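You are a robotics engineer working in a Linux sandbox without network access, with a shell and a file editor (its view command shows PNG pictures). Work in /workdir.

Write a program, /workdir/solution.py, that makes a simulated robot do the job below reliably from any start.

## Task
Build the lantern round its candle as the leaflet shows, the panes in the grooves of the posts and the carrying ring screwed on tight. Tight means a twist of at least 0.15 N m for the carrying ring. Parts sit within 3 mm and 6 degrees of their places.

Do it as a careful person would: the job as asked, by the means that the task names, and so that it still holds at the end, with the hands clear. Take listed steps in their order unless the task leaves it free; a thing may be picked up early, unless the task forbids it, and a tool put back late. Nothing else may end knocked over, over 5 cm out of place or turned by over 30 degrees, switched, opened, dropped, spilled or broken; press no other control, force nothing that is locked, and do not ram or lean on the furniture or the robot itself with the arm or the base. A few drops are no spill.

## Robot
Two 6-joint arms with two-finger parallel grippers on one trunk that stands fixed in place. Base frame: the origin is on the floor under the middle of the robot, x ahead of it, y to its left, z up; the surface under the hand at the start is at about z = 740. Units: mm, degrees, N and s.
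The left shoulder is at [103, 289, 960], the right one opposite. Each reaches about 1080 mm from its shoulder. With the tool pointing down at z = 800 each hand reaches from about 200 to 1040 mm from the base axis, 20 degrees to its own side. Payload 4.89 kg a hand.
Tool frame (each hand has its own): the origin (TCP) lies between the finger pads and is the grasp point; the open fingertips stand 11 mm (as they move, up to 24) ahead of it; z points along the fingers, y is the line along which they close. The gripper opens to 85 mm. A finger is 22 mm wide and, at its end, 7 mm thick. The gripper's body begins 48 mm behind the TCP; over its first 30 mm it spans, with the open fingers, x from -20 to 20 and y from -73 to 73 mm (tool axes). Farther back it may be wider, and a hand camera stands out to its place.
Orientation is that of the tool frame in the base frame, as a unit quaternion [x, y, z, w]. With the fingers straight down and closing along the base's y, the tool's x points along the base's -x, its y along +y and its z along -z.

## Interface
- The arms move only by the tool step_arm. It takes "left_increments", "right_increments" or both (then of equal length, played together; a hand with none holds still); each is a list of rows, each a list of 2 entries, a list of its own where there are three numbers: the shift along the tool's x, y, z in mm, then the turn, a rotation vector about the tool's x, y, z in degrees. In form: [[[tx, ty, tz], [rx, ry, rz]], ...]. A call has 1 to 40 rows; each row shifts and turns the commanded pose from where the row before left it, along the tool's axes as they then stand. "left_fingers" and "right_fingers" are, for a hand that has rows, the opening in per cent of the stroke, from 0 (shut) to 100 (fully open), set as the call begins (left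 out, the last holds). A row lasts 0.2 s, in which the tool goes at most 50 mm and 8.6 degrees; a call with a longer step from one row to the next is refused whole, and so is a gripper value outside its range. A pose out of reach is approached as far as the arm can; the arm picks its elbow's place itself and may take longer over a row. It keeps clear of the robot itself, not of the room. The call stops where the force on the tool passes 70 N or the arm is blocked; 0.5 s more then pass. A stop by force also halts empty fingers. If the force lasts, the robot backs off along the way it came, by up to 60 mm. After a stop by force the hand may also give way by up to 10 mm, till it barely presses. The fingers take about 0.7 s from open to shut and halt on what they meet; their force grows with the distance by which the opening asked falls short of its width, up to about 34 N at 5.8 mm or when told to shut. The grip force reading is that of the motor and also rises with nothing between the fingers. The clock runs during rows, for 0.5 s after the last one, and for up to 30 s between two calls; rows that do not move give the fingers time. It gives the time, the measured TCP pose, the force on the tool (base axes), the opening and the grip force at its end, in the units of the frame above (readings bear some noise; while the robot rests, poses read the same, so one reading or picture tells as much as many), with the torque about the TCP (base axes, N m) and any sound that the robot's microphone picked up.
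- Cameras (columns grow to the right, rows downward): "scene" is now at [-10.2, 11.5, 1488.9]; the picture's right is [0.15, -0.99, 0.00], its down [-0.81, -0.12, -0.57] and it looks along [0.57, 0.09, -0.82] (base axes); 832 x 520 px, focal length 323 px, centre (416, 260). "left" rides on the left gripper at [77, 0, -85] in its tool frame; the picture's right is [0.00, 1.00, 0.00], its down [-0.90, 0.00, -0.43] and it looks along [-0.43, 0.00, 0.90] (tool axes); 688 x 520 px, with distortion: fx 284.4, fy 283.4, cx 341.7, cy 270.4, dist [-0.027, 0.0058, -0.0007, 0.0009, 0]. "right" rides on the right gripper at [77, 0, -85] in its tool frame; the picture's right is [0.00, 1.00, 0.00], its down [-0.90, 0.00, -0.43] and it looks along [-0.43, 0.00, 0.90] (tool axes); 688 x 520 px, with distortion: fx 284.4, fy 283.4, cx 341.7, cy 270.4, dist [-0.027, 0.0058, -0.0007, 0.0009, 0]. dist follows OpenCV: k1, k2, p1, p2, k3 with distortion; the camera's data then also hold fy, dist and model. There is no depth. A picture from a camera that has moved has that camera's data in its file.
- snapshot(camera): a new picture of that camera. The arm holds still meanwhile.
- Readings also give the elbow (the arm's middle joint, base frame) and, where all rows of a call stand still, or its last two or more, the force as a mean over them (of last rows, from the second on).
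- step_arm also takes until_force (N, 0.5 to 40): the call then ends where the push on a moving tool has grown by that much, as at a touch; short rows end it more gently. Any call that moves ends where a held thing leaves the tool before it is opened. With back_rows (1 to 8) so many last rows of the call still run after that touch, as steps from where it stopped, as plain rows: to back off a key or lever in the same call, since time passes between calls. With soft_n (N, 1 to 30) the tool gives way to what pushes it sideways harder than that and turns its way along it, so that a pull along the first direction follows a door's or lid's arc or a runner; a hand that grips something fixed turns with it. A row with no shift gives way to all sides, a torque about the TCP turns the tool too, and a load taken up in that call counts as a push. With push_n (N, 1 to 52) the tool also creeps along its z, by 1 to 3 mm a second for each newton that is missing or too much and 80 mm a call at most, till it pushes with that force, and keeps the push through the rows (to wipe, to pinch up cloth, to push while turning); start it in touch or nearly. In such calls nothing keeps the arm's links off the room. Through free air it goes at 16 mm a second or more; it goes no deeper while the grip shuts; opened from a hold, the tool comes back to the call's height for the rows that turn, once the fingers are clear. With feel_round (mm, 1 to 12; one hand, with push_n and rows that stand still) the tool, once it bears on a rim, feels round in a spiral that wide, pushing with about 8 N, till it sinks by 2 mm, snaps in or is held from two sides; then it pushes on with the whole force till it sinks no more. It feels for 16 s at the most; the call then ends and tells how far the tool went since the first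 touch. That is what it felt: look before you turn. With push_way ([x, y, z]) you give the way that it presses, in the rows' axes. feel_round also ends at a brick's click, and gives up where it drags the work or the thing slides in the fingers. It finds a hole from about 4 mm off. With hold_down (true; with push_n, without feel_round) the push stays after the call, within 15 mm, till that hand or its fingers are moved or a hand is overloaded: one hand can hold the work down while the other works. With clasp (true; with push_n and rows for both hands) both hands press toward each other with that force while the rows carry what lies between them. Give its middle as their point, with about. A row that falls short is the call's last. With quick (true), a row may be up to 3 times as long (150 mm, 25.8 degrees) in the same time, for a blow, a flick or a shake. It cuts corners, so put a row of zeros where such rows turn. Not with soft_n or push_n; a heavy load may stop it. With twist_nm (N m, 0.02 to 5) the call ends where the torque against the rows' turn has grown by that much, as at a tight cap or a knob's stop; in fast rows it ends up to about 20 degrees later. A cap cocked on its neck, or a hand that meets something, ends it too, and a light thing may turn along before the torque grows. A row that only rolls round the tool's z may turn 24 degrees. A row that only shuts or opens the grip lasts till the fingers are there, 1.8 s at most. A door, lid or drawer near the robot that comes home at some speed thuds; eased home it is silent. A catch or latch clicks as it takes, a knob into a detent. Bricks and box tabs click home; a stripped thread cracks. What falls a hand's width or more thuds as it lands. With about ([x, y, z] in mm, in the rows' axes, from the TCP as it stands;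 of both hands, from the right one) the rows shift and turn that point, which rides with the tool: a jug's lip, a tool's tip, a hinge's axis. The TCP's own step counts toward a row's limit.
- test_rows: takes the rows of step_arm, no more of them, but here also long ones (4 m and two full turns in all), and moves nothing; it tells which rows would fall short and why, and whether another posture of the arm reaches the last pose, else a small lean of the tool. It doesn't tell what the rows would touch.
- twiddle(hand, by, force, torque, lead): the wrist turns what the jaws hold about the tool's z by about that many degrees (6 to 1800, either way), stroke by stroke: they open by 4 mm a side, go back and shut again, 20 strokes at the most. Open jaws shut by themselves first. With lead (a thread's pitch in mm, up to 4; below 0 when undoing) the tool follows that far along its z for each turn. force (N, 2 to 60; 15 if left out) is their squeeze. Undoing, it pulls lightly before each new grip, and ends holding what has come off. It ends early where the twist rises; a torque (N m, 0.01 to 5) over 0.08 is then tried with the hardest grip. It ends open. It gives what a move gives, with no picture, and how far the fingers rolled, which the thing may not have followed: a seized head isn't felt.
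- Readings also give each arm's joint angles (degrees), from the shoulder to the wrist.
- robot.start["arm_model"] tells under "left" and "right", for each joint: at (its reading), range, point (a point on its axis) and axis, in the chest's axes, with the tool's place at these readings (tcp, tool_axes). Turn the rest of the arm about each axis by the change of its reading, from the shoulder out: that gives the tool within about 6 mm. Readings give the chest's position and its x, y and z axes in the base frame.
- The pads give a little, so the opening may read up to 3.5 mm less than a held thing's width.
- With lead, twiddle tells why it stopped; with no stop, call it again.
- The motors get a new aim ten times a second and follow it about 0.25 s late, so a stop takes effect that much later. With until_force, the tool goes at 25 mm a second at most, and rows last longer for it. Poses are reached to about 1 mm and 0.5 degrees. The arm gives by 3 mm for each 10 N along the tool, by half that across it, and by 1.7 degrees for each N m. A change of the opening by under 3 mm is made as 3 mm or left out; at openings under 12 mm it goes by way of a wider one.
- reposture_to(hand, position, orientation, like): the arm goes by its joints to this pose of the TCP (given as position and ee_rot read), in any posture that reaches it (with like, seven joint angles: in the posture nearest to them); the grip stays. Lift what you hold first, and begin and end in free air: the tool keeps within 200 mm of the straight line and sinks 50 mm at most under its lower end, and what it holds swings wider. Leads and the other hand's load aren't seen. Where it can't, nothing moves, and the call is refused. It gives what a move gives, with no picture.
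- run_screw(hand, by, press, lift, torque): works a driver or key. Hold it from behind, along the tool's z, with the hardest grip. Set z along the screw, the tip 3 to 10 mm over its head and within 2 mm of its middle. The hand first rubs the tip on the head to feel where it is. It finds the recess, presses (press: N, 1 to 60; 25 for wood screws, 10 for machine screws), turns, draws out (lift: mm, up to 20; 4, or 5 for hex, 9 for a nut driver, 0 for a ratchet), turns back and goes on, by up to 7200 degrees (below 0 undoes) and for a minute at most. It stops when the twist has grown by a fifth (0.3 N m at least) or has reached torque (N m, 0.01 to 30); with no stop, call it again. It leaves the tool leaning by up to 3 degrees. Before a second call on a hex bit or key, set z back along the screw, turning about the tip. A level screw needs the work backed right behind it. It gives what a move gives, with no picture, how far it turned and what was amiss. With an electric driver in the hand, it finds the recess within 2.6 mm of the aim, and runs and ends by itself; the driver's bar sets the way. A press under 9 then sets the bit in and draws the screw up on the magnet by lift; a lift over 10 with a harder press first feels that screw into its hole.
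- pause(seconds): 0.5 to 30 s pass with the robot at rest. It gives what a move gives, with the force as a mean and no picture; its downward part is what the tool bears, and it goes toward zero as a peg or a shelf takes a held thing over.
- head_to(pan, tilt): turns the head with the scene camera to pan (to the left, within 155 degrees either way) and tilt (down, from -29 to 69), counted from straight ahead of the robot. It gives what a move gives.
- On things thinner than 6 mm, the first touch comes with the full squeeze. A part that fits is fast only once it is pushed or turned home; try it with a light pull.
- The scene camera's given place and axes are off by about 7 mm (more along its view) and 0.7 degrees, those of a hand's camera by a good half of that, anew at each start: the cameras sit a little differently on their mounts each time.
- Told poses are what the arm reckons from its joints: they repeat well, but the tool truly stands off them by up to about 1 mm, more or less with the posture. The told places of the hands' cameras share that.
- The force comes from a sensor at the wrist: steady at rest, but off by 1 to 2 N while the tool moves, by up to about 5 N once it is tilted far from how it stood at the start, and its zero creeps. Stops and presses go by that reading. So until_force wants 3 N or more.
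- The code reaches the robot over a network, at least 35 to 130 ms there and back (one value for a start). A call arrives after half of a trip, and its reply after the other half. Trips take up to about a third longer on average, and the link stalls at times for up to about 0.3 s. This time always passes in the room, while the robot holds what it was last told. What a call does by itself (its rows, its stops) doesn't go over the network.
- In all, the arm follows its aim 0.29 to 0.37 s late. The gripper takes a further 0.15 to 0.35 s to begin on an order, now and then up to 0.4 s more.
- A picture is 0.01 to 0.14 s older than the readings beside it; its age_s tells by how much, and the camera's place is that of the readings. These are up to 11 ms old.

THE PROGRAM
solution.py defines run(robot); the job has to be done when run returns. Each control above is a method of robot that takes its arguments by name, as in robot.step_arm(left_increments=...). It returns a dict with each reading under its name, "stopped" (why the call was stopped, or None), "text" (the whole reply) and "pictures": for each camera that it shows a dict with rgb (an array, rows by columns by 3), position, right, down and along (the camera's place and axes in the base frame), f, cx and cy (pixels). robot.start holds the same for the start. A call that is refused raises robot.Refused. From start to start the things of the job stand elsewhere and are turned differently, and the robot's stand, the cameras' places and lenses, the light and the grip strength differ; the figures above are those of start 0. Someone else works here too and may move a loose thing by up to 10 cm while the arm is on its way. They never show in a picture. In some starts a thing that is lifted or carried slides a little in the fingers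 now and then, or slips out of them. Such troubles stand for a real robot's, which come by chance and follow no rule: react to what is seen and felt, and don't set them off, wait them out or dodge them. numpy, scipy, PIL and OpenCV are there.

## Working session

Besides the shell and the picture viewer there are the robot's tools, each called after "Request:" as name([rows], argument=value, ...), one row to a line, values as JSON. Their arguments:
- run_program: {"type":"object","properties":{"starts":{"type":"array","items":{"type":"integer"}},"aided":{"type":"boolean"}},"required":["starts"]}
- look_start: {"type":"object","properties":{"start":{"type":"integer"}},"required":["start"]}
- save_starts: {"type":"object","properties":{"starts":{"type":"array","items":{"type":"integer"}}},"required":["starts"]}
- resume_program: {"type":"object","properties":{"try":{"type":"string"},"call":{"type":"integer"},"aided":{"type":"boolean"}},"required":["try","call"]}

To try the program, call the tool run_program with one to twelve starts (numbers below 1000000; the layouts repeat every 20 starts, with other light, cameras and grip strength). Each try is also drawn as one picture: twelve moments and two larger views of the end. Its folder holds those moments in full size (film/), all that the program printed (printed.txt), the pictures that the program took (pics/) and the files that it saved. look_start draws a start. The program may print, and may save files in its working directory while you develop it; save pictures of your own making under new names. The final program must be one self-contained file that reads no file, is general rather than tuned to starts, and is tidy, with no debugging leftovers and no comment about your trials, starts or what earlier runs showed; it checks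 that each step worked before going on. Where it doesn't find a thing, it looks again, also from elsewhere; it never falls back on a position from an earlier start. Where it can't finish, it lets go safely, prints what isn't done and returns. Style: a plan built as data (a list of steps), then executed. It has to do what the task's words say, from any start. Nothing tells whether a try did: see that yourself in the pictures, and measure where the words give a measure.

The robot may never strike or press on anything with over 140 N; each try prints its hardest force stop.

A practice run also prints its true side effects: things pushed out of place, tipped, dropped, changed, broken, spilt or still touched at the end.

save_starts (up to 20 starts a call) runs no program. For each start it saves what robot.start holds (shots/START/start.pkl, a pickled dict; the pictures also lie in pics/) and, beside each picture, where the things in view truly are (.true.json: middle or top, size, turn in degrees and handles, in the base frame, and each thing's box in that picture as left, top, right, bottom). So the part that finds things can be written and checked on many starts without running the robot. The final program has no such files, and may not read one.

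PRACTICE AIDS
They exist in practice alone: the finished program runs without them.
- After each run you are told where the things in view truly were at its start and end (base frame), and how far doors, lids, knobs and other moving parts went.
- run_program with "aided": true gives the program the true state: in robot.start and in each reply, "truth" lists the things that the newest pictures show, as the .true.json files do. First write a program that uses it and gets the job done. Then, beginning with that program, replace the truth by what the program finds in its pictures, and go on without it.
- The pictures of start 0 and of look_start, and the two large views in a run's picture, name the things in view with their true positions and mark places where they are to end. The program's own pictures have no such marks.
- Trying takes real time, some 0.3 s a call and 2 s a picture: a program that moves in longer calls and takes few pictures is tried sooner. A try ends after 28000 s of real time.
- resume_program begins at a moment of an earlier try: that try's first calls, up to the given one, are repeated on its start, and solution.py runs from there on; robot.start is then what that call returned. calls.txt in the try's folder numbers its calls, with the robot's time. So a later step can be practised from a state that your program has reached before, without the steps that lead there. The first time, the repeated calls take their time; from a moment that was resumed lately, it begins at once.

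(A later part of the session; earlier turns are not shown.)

View /workdir/tmp/m0.png

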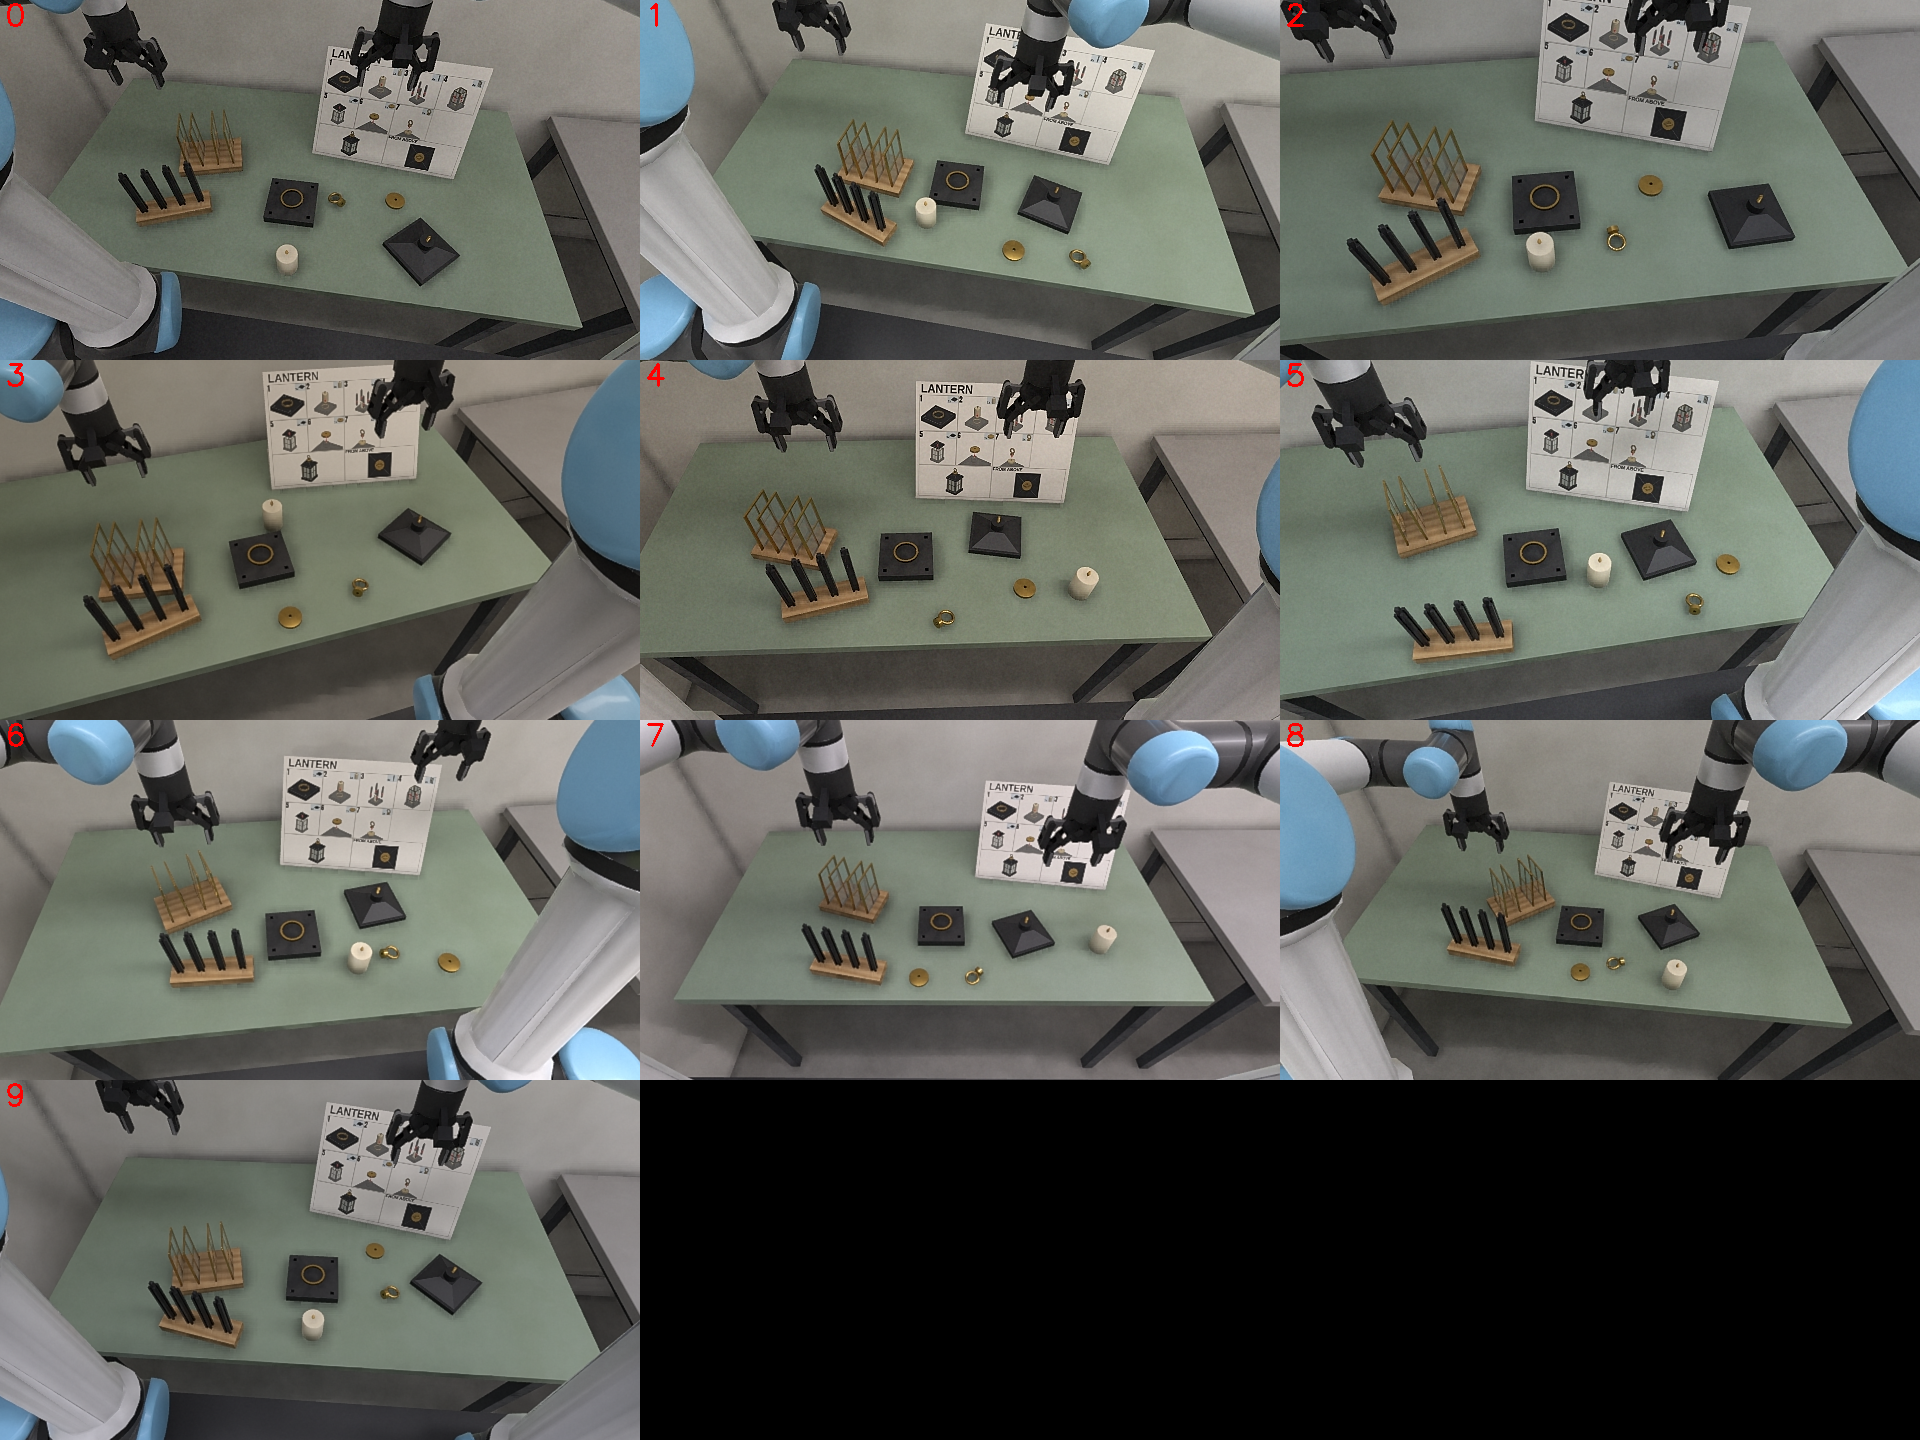

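View /workdir/tmp/m1.png

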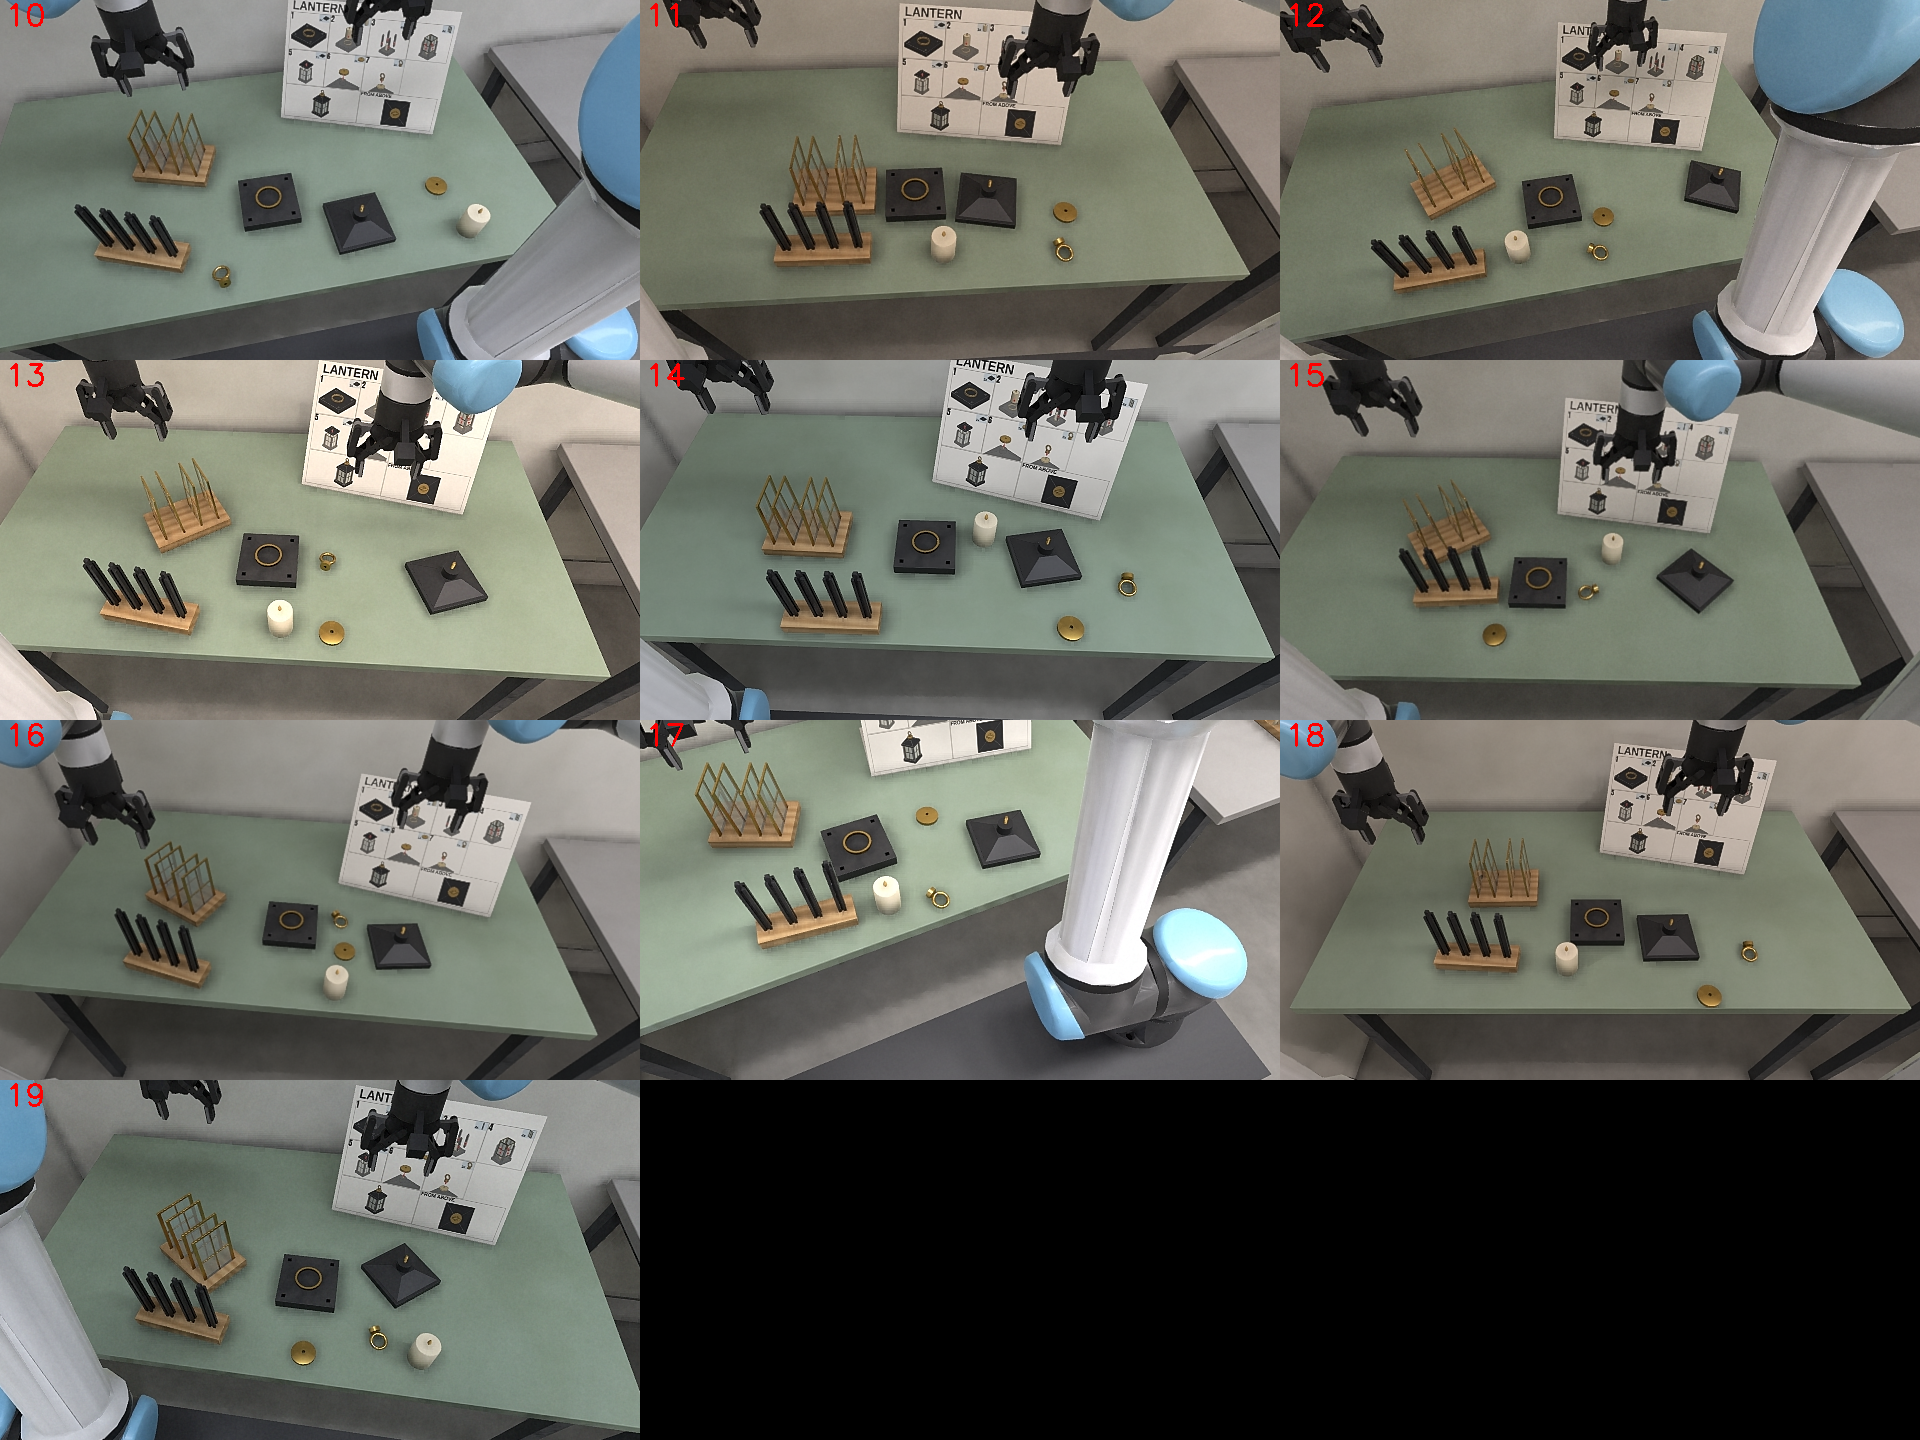

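```bash
cd /workdir; mkdir -p dev; cat > dev/lib0.py <<'EOF'
import numpy as np, cv2, time, pickle
from scipy.spatial.transform import Rotation as Rot

def down(yaw=0.0):
    """tool straight down; yaw turns it about the vertical (0: closing along base y)"""
    return Rot.from_euler('z', yaw, degrees=True).as_matrix() @ np.diag([-1.,1.,-1.])

def rv(v): return Rot.from_rotvec(np.asarray(v,float), degrees=True).as_matrix()

class Bot:
    def __init__(s, robot):
        s.r=robot; s.last=robot.start; s.n=0; s.log=[]
    def pose(s,h):
        return np.array(s.last[h+'_position'],float), Rot.from_quat(s.last[h+'_ee_rot']).as_matrix()
    def call(s,name,**k):
        o=getattr(s.r,name)(**k)
        if 'left_position' in o: s.last=o
        return o
    def rows(s,p0,R0,p1,R1,step=40,turn=7.5):
        w=Rot.from_matrix(R0.T@R1).as_rotvec(degrees=True)
        n=int(max(1,np.ceil(np.linalg.norm(p1-p0)/step),np.ceil(np.linalg.norm(w)/turn)))
        out=[];R=R0
        for i in range(n):
            out.append([(R.T@(p1-p0)/n).tolist(),(w/n).tolist()]); R=R@rv(w/n)
        return out
    def move(s,h,p,R=None,fingers=None,step=40,turn=7.5,still=0,**k):
        p0,R0=s.pose(h)
        if R is None: R=R0
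        rows=s.rows(p0,R0,np.array(p,float),R,step,turn)+[[[0,0,0],[0,0,0]]]*still
        while rows:
            a={h+'_increments':rows[:40]}; rows=rows[40:]
            if fingers is not None: a[h+'_fingers']=fingers
            o=s.call('step_arm',**a,**k)
            if o['stopped']: print('stopped',o['stopped']); break
        return o
    def snap(s,c,name=None):
        o=s.call('snapshot',camera=c); p=o['pictures'][c]
        if name:
            cv2.imwrite(name+'.png',p['rgb'][...,::-1]); pickle.dump((p,{k:v for k,v in s.last.items() if k!='pictures'},o.get('truth')),open(name+'.pkl','wb'))
        return p
    def look(s,h,target,dist,yaw=0,pitch=0):
        """camera axis through target; pitch = lean of camera axis from straight down"""
        R=down(yaw)@rv([0,25.5-pitch,0])
        a=R@np.array([-0.43,0,0.903]); c=np.array(target)-dist*a
        return c-R@np.array([77,0,-85.]),R
def things(o,name): return [t for t in o['truth'] if t['name']==name] if isinstance(o['truth'],list) else [t for t in o['truth']['things'] if t['name']==name]
EOF
cat > dev/e1.py <<'EOF'
def run(robot):
    b=Bot(robot)
    print(type(robot.start['truth']), str(robot.start['truth'])[:600])
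    print([a for a in dir(robot) if not a.startswith('_')])
    t=time.time()
    p,R=b.look('right',[740,-153,880],330,yaw=-6,pitch=60); print(p)
    o=b.move('right',p,R); print(time.time()-t, o.keys(), o['text'], o['pictures'].keys())
    t=time.time()
    b.snap('right','leaf0'); print(time.time()-t)
    o=b.call('snapshot',camera='scene'); print(o['text'], o.keys())
    for i,(y,z) in enumerate([(-60,930),(-250,930),(-250,850),(-60,850)]):
        p,R=b.look('right',[760+(z-873)*0.6,y,z],215,yaw=-6,pitch=55); print(p)
        b.move('right',p,R); b.snap('right',f'leaf{i+1}')
EOF
cat dev/lib0.py dev/e1.py > solution.py; python3 -c "
import sys; sys.path.insert(0,'dev')
from lib0 import *
R=down(0)@rv([0,25.5,0]); print(R@np.array([-0.43,0,0.903]))
R=down(0)@rv([0,25.5-60,0]); print(R@np.array([-0.43,0,0.903]), R)
"
```

```text
[-6.39848147e-04  0.00000000e+00 -1.00015428e+00]
[ 0.86583909  0.         -0.50063127] [[-0.82412619  0.          0.56640624]
 [ 0.          1.          0.        ]
 [-0.56640624  0.         -0.82412619]]
```

Request:
run_program(starts=[0], aided=true)

```text
start 0: the program ran to its end; ended at 9 s after 11 calls; force stops 0; side effects: none; picture: runs/002_start0/film.png
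truly, at the start (base frame, mm): battery candle middle [310.0, 84.0, 784.0], turned -82.0 degrees; corner post middle [399.0, 474.0, 838.0], turned -68.0 degrees; corner post middle [417.0, 430.0, 838.0], turned -68.0 degrees; corner post middle [435.0, 385.0, 838.0], turned -68.0 degrees; corner post middle [453.0, 341.0, 838.0], turned -68.0 degrees; framed pane middle [604.0, 425.0, 818.0], turned 16.0 degrees; framed pane middle [614.0, 388.0, 818.0], turned 16.0 degrees; framed pane middle [628.0, 340.0, 818.0], turned 16.0 degrees; framed pane middle [638.0, 304.0, 818.0], turned 16.0 degrees; lantern roof middle [396.0, -238.0, 778.0], turned 132.0 degrees; vent hood middle [541.0, -181.0, 745.0], turned -30.0 degrees; carrying ring middle [522.0, -19.0, 748.0], turned 136.0 degrees; pane holder middle [621.0, 364.0, 752.0], turned -74.0 degrees; post holder middle [426.0, 408.0, 754.0], turned -68.0 degrees; leaflet middle [760.0, -153.0, 873.0], turned -96.0 degrees; lantern base middle [490.0, 100.0, 757.0], turned -90.0 degrees
truly, at the end (base frame, mm): battery candle middle [310.0, 84.0, 784.0], turned -82.0 degrees; corner post middle [399.0, 474.0, 838.0], turned -68.0 degrees; corner post middle [417.0, 430.0, 838.0], turned -68.0 degrees; corner post middle [435.0, 385.0, 838.0], turned -68.0 degrees; corner post middle [453.0, 341.0, 838.0], turned -68.0 degrees; framed pane middle [604.0, 425.0, 818.0], turned 16.0 degrees; framed pane middle [614.0, 388.0, 818.0], turned 16.0 degrees; framed pane middle [628.0, 340.0, 818.0], turned 16.0 degrees; framed pane middle [638.0, 304.0, 818.0], turned 16.0 degrees; lantern roof middle [396.0, -238.0, 778.0], turned 132.0 degrees; vent hood middle [541.0, -181.0, 745.0], turned -30.0 degrees; carrying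 ring middle [522.0, -19.0, 748.0], turned 136.0 degrees; leaflet middle [760.0, -153.0, 873.0], turned -96.0 degrees; lantern base middle [490.0, 100.0, 757.0], turned -90.0 degrees; pane holder middle [621.0, 364.0, 752.0], turned -74.0 degrees; post holder middle [426.0, 408.0, 754.0], turned -68.0 degrees
<class 'list'> [{'name': 'battery candle', 'centre': [310.0, 84.0, 784.0], 'size': [50.0, 50.0, 89.0], 'yaw': -82.0, 'tilt': 0, 'foot_top_z': [740.0, 829.0]}, {'name': 'corner post', 'centre': [399.0, 474.0, 838.0], 'size': [16.0, 16.0, 164.0], 'yaw': -68.0, 'tilt': 0, 'foot_top_z': [756.0, 920.0]}, {'name': 'corner post', 'centre': [417.0, 430.0, 838.0], 'size': [16.0, 16.0, 164.0], 'yaw': -68.0, 'tilt': 0, 'foot_top_z': [756.0, 920.0]}, {'name': 'corner post', 'centre': [435.0, 385.0, 838.0], 'size': [16.0, 16.0, 164.0], 'yaw': -68.0, 'tilt': 0, 'foot_top_z': [756.0, 920.0]}, {'name': 'corner post', 'centr
['Refused', 'start']
[ 566.82921903 -134.7990175  1018.77087214]
0.8744988441467285 dict_keys(['stopped', 'text', 'time_s', 'left_position', 'left_ee_rot', 'left_wrist_force', 'left_moment', 'left_opening', 'left_grip_force', 'left_joint angles', 'left_elbow', 'right_position', 'right_ee_rot', 'right_wrist_force', 'right_moment', 'right_opening', 'right_grip_force', 'right_joint angles', 'right_elbow', "right joints allow a turn about the tool's z of", 'chest position', 'chest axes', 'head pan, tilt', 'truth', 'pictures']) time_s: 1.7
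left_position: [546.7, 436.4, 1058.3]
left_ee_rot: [0.001, 1.0, 0.0, 0.0]
left_wrist_force: [-0.3, 0.1, 0.3]
left_moment: [-0.02, -0.05, 0.01]
left_opening: 85.0
left_grip_force: 0.0
left_joint angles: [-17.9, -2.0, 0.0, 104.4, 102.4, 90.0, -18.0]
left_elbow: [48.1, 409.0, 1385.0]
right_position: [567.3, -134.7, 1019.0]
right_ee_rot: [0.051, 0.954, -0.014, 0.296]
right_wrist_force: [0.4, 1.4, 0.6]
right_moment: [-0.2, 0.08, -0.09]
right_opening: 85.0
right_grip_force: 0.0
right_joint angles: [22.5, 6.0, 0.0, 117.4, 154.6, 105.5, 24.3]
right_elbow: [98.0, -395.9, 1383.0]
right joints allow a turn about the tool's z of: [150.0, -200.0]
chest position: [0.0, 0.1, 960.0]
chest axes: [[1.0, -0.0001, 0.0], [0.0001, 1.0, 0.0], [0.0, 0.0, 1.0]]
head pan, tilt: [8.6, 55.0] dict_keys([])
1.57906174659729
taken dict_keys(['stopped', 'text', 'taken', 'truth', 'pictures'])
[ 727.37552293  -52.97646444 1017.38702843]
[ 727.37552293 -242.97646444 1017.38702843]
[ 679.37552293 -242.97646444  937.38702843]
[679.37552293 -52.97646444 937.38702843]
```

```bash
cd /workdir; ls -R runs/002_start0 | head -60; cat runs/002_start0/calls.txt | cut -c1-200; ls . pics
```

```text
runs/002_start0:
calls.txt
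film
film.png
leaf0.pkl
leaf0.png
leaf1.pkl
leaf1.png
leaf2.pkl
leaf2.png
leaf3.pkl
leaf3.png
leaf4.pkl
leaf4.png
pics
printed.txt
solution.py

runs/002_start0/film:
00_0s.png
01_0s.png
02_2s.png
03_2s.png
04_2s.png
05_2s.png
06_7s.png
07_7s.png
08_7s.png
09_7s.png
10_9s.png
11_9s.png

runs/002_start0/pics:
000_left.json
000_left.png
000_right.json
000_right.png
000_scene.json
000_scene.png
002_right.json
002_right.png
003_scene.json
003_scene.png
005_right.json
005_right.png
007_right.json
007_right.png
010_right.json
010_right.png
012_right.json
012_right.png
1 1.7 s step_arm
2 1.9 s snapshot
3 2.0 s snapshot
4 3.8 s step_arm
5 3.9 s snapshot
6 5.7 s step_arm
7 5.8 s snapshot
8 7.2 s step_arm
9 7.4 s snapshot
10 9.1 s step_arm
11 9.3 s snapshot
.:
dev
pics
runs
shots
solution.py
start0
tmp

pics:
```

```bash
cd /workdir; python3 -c "
import cv2,numpy as np
d='runs/002_start0/'
im=[cv2.imread(d+f'leaf{i}.png')[::-1,::-1] for i in range(5)]
cv2.imwrite('tmp/a.png',cv2.resize(im[0],None,fx=2,fy=2,interpolation=cv2.INTER_CUBIC))
cv2.imwrite('tmp/b.png',np.vstack([np.hstack([im[1],im[2]]),np.hstack([im[4],im[3]])]))
"
```

```text
(no output)
```

View /workdir/tmp/a.png

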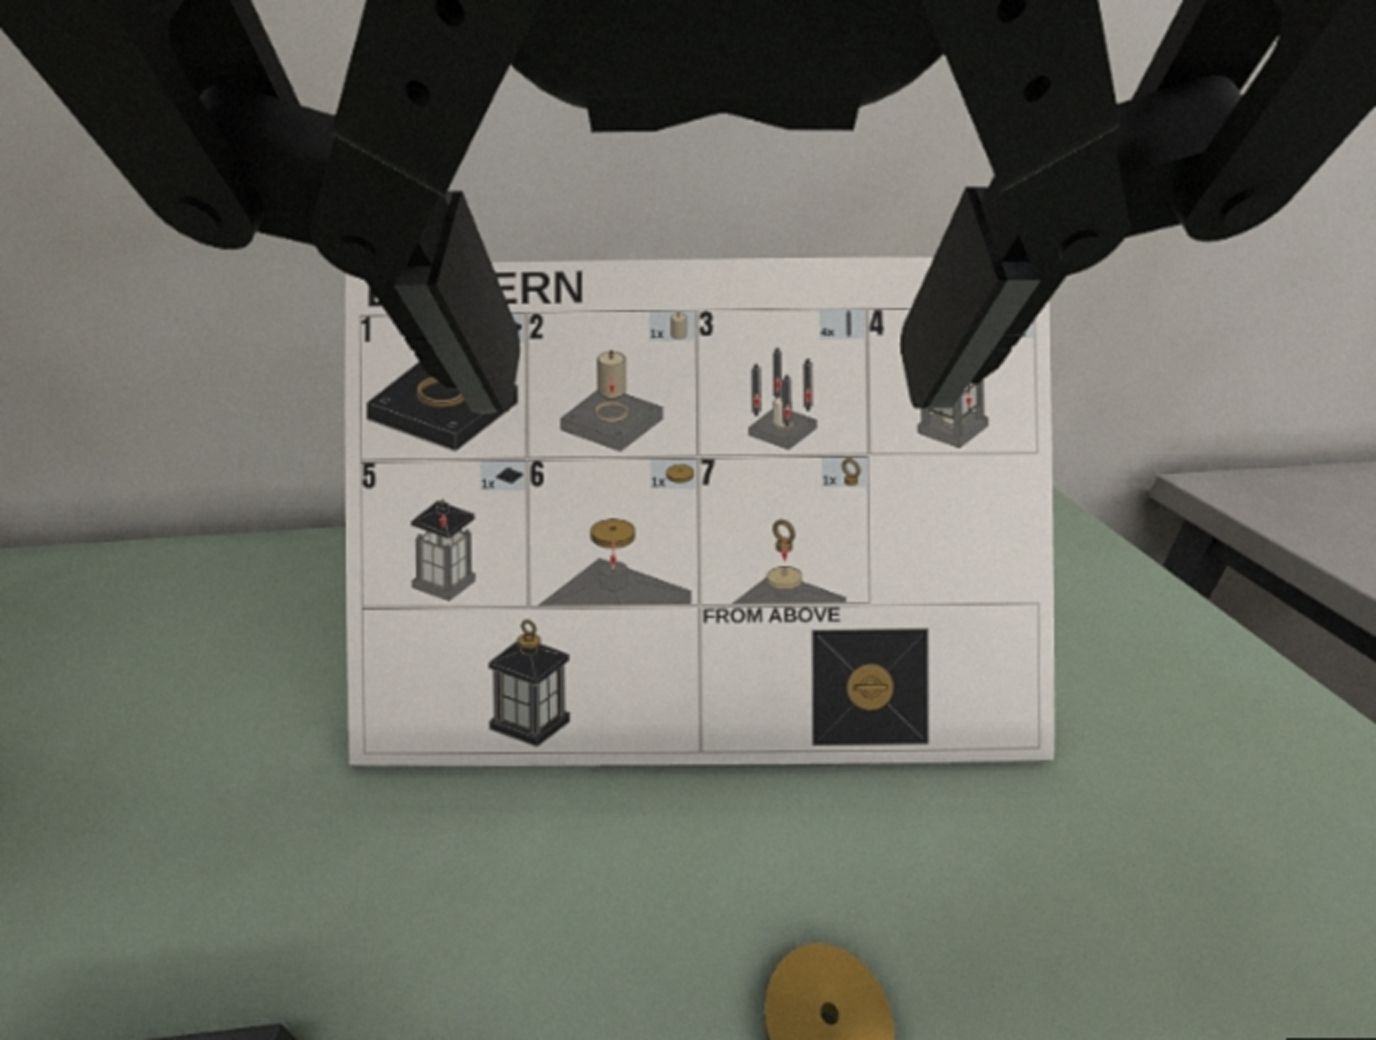

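View /workdir/tmp/b.png

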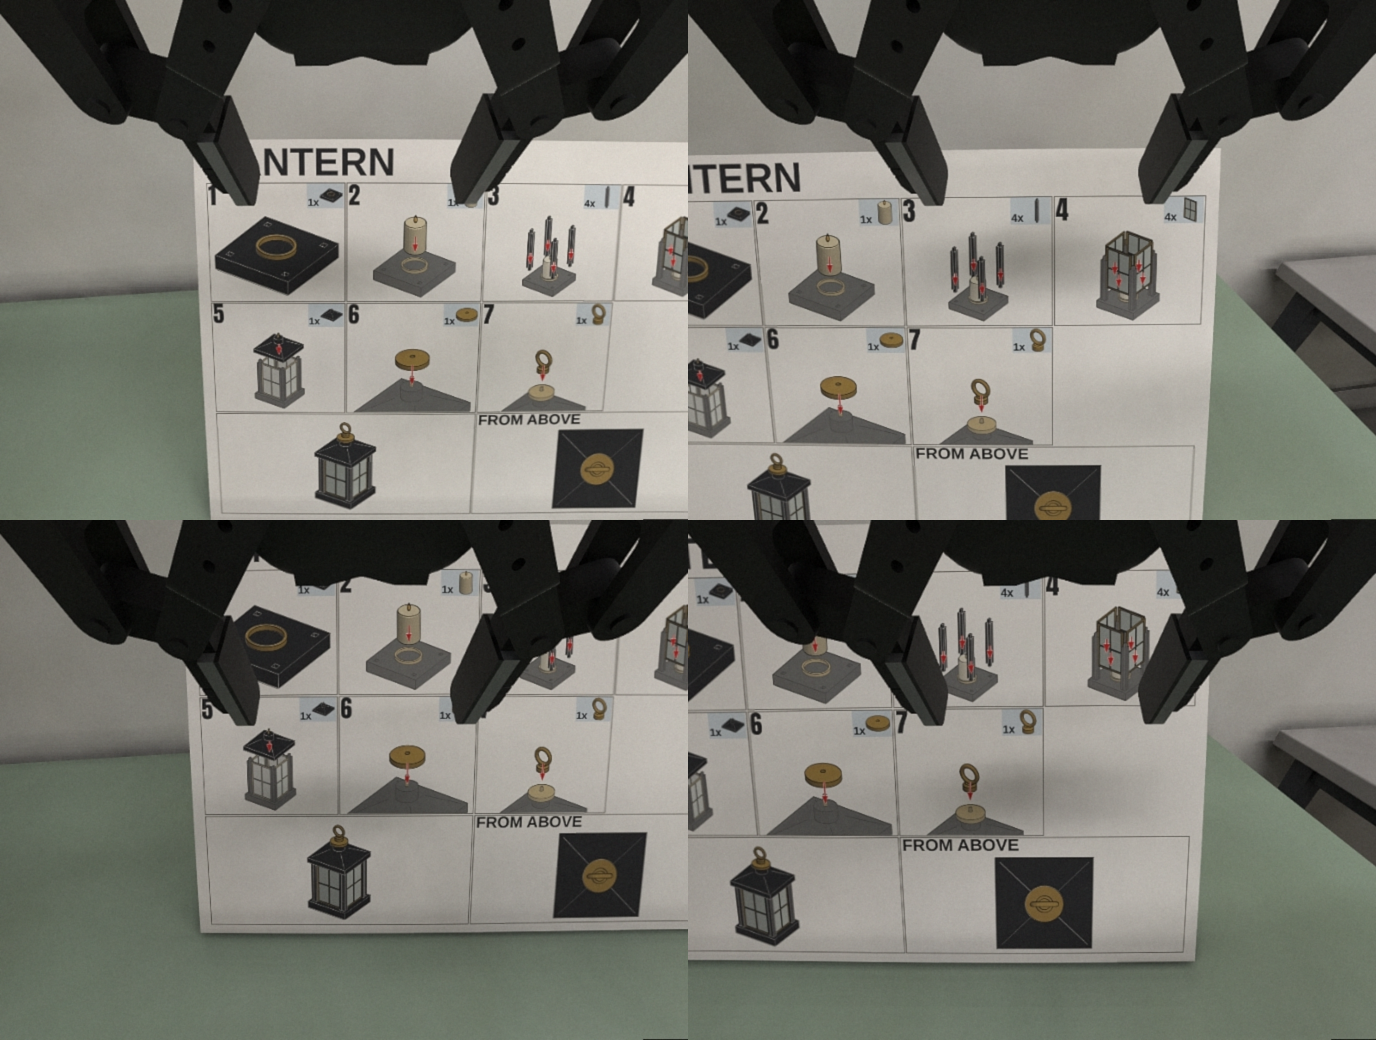

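```bash
cd /workdir; cat > dev/e2.py <<'EOF'
def run(robot):
    b=Bot(robot)
    def v(h,name,t,d,yaw=0,pitch=0,f=None):
        p,R=b.look(h,t,d,yaw,pitch); o=b.move(h,p,R,fingers=f); q,Q=b.pose(h)
        print(name,p.round(1),(q-p).round(2),Rot.from_matrix(R.T@Q).as_rotvec(degrees=True).round(2)); b.snap(h,name)
    b.move('left',[450,430,1100])
    v('left','post0',[417,430,920],135,yaw=22,pitch=0)
    v('left','post1',[435,385,920],135,yaw=22,pitch=25)
    v('left','post2',[435,385,900],160,yaw=22,pitch=55)
    b.move('left',[450,430,1100])
    v('left','post3',[453,341,920],135,yaw=-68,pitch=25)
    b.move('left',[550,400,1100],down(0))
    v('left','pane0',[621,364,887],150,yaw=16,pitch=0)
    v('left','pane1',[621,364,887],150,yaw=16,pitch=25)
    b.move('left',[600,400,1100],down(-74))
    v('left','pane2',[604,425,830],220,yaw=-74,pitch=50)
    b.move('left',[550,450,1100],down(0))
    v('right','base0',[490,100,765],160,yaw=0,pitch=0)
    v('right','base1',[490,100,765],160,yaw=0,pitch=25)
    v('right','base2',[440,50,765],135,yaw=0,pitch=10)
    v('right','ring0',[522,-19,752],140,yaw=0,pitch=0)
    v('right','ring1',[522,-19,752],150,yaw=46,pitch=40)
    v('right','ring2',[522,-19,752],150,yaw=136,pitch=40)
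    b.move('right',[520,-100,950],down(0))
    v('right','hood0',[541,-181,750],140,yaw=0,pitch=0)
    v('right','hood1',[541,-181,750],150,yaw=60,pitch=40)
    b.move('right',[450,-200,950],down(0))
    v('right','roof0',[396,-238,800],170,yaw=42,pitch=0)
    v('right','roof1',[396,-238,800],160,yaw=42,pitch=55)
    b.move('right',[350,-100,950],down(0))
    v('right','candle',[310,84,820],160,yaw=60,pitch=40)
EOF
cat dev/lib0.py dev/e2.py > solution.py
cat > dev/mont.py <<'EOF'
import sys,cv2,numpy as np
def mont(files,out,cols=2,scale=1,gamma=1.0,crop=None):
    ims=[]
    for f in files:
        im=cv2.imread(f)
        if crop: im=im[crop[1]:crop[3],crop[0]:crop[2]]
        im=(255*(im/255.)**gamma).astype(np.uint8)
        im=cv2.resize(im,None,fx=scale,fy=scale,interpolation=cv2.INTER_CUBIC if scale>=1 else cv2.INTER_AREA)
        cv2.putText(im,f.split('/')[-1][:-4],(4,16),0,0.55,(0,255,255),1); ims.append(im)
    H=max(i.shape[0] for i in ims);W=max(i.shape[1] for i in ims)
    ims=[cv2.copyMakeBorder(i,0,H-i.shape[0],0,W-i.shape[1],0) for i in ims]
    while len(ims)%cols: ims.append(np.zeros_like(ims[0]))
    cv2.imwrite(out,np.vstack([np.hstack(ims[i:i+cols]) for i in range(0,len(ims),cols)]))
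if __name__=='__main__':
    import argparse
    a=argparse.ArgumentParser(); a.add_argument('f',nargs='+'); a.add_argument('-o',default='tmp/a.png'); a.add_argument('-c',type=int,default=2); a.add_argument('-s',type=float,default=1); a.add_argument('-g',type=float,default=1); a.add_argument('-x',type=int,nargs=4)
    a=a.parse_args(); mont(a.f,a.o,a.c,a.s,a.g,a.x)
EOF
```

```text
(no output)
```

Request:
run_program(starts=[0], aided=true)

```text
start 0: the program ran to its end; ended at 62 s after 44 calls; force stops 0; side effects: none; picture: runs/003_start0/film.png
truly, at the start (base frame, mm): battery candle middle [310.0, 84.0, 784.0], turned -82.0 degrees; corner post middle [399.0, 474.0, 838.0], turned -68.0 degrees; corner post middle [417.0, 430.0, 838.0], turned -68.0 degrees; corner post middle [435.0, 385.0, 838.0], turned -68.0 degrees; corner post middle [453.0, 341.0, 838.0], turned -68.0 degrees; framed pane middle [604.0, 425.0, 818.0], turned 16.0 degrees; framed pane middle [614.0, 388.0, 818.0], turned 16.0 degrees; framed pane middle [628.0, 340.0, 818.0], turned 16.0 degrees; framed pane middle [638.0, 304.0, 818.0], turned 16.0 degrees; lantern roof middle [396.0, -238.0, 778.0], turned 132.0 degrees; vent hood middle [541.0, -181.0, 745.0], turned -30.0 degrees; carrying ring middle [522.0, -19.0, 748.0], turned 136.0 degrees; pane holder middle [621.0, 364.0, 752.0], turned -74.0 degrees; post holder middle [426.0, 408.0, 754.0], turned -68.0 degrees; leaflet middle [760.0, -153.0, 873.0], turned -96.0 degrees; lantern base middle [490.0, 100.0, 757.0], turned -90.0 degrees
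truly, at the end (base frame, mm): battery candle middle [310.0, 84.0, 784.0], turned -82.0 degrees; corner post middle [399.0, 474.0, 838.0], turned -68.0 degrees; corner post middle [417.0, 430.0, 838.0], turned -68.0 degrees; corner post middle [435.0, 385.0, 838.0], turned -68.0 degrees; corner post middle [453.0, 341.0, 838.0], turned -68.0 degrees; framed pane middle [604.0, 425.0, 818.0], turned 16.0 degrees; framed pane middle [614.0, 388.0, 818.0], turned 16.0 degrees; framed pane middle [628.0, 340.0, 818.0], turned 16.0 degrees; framed pane middle [638.0, 304.0, 818.0], turned 16.0 degrees; lantern roof middle [396.0, -238.0, 778.0], turned 132.0 degrees; vent hood middle [541.0, -181.0, 745.0], turned -30.0 degrees; carrying ring middle [522.0, -19.0, 748.0], turned 136.0 degrees; lantern base middle [490.0, 100.0, 757.0], turned -90.0 degrees; pane holder middle [621.0, 364.0, 752.0], turned -74.0 degrees; post holder middle [426.0, 408.0, 754.0], turned -68.0 degrees
post0 [447.6 442.4 945.2] [-0.89  0.04  1.15] [-0.19  0.36 -0.04]
post1 [452.9 392.2 956.7] [ 0.03 -0.02 -0.44] [ 0.05 -0.14  0.1 ]
post2 [414.5 376.7 955.8] [ 0.24 -0.5  -0.01] [ 0.07 -0.11 -0.08]
post3 [460.2 323.1 956.7] [ 1.18 -0.43  0.26] [ 0.04  0.17 -0.17]
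pane0 [652.7 373.1 927.2] [-1.02 -0.4  -0.25] [0.21 0.44 0.  ]
pane1 [633.4 367.6 937.3] [-0.24  0.23  0.66] [-0.13 -0.4  -0.1 ]
pane2 [586.6 485.7 926.1] [-0.69 -0.4   0.07] [-0.13 -0.01 -0.12]
base0 [523.  100.  815.2] [-0.51 -0.1  -0.66] [ 0.05 -0.09 -0.22]
base1 [498.7 100.  824.4] [ 0.58 -0.3   0.69] [0.23 0.07 0.12]
base2 [468.1  50.  795.5] [-0.82  0.3   0.  ] [ 0.02 -0.1  -0.11]
ring0 [555.  -19.  782.2] [-0.1  -0.8  -0.65] [-0.36  0.38  0.04]
ring1 [521.6 -19.4 804. ] [0.07 0.28 0.73] [ 0.38  0.06 -0.1 ]
ring2 [522.4 -19.4 804. ] [ 0.52 -0.23 -0.67] [ 0.15 -0.19  0.06]
hood0 [ 574.  -181.   780.2] [0.2  0.6  0.05] [-0.06 -0.21 -0.25]
hood1 [ 540.7 -181.5  802. ] [0.16 0.16 0.33] [0.36 0.11 0.11]
roof0 [ 420.5 -215.9  860.2] [-0.23  0.51  0.24] [ 0.03  0.25 -0.07]
roof1 [ 379.5 -252.8  855.8] [2.56 1.22 0.29] [-0.02  2.48  0.07]
candle [306.5  78.  879.6] [ 0.48 -0.08  0.46] [-0.23 -0.24  0.12]
```

```bash
cd /workdir; R=runs/003_start0; python3 dev/mont.py $R/post{0,1,2,3}.png -g 0.6 -o tmp/a.png;  python3 dev/mont.py $R/pane{0,1,2}.png $R/base{0,1,2}.png -g 0.8 -o tmp/b.png; python3 dev/mont.py $R/ring{0,1,2}.png $R/hood{0,1}.png $R/roof{0,1}.png $R/candle.png -g 0.7 -o tmp/c.png -x 100 60 600 460 -c 3
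```

```text
(no output)
```

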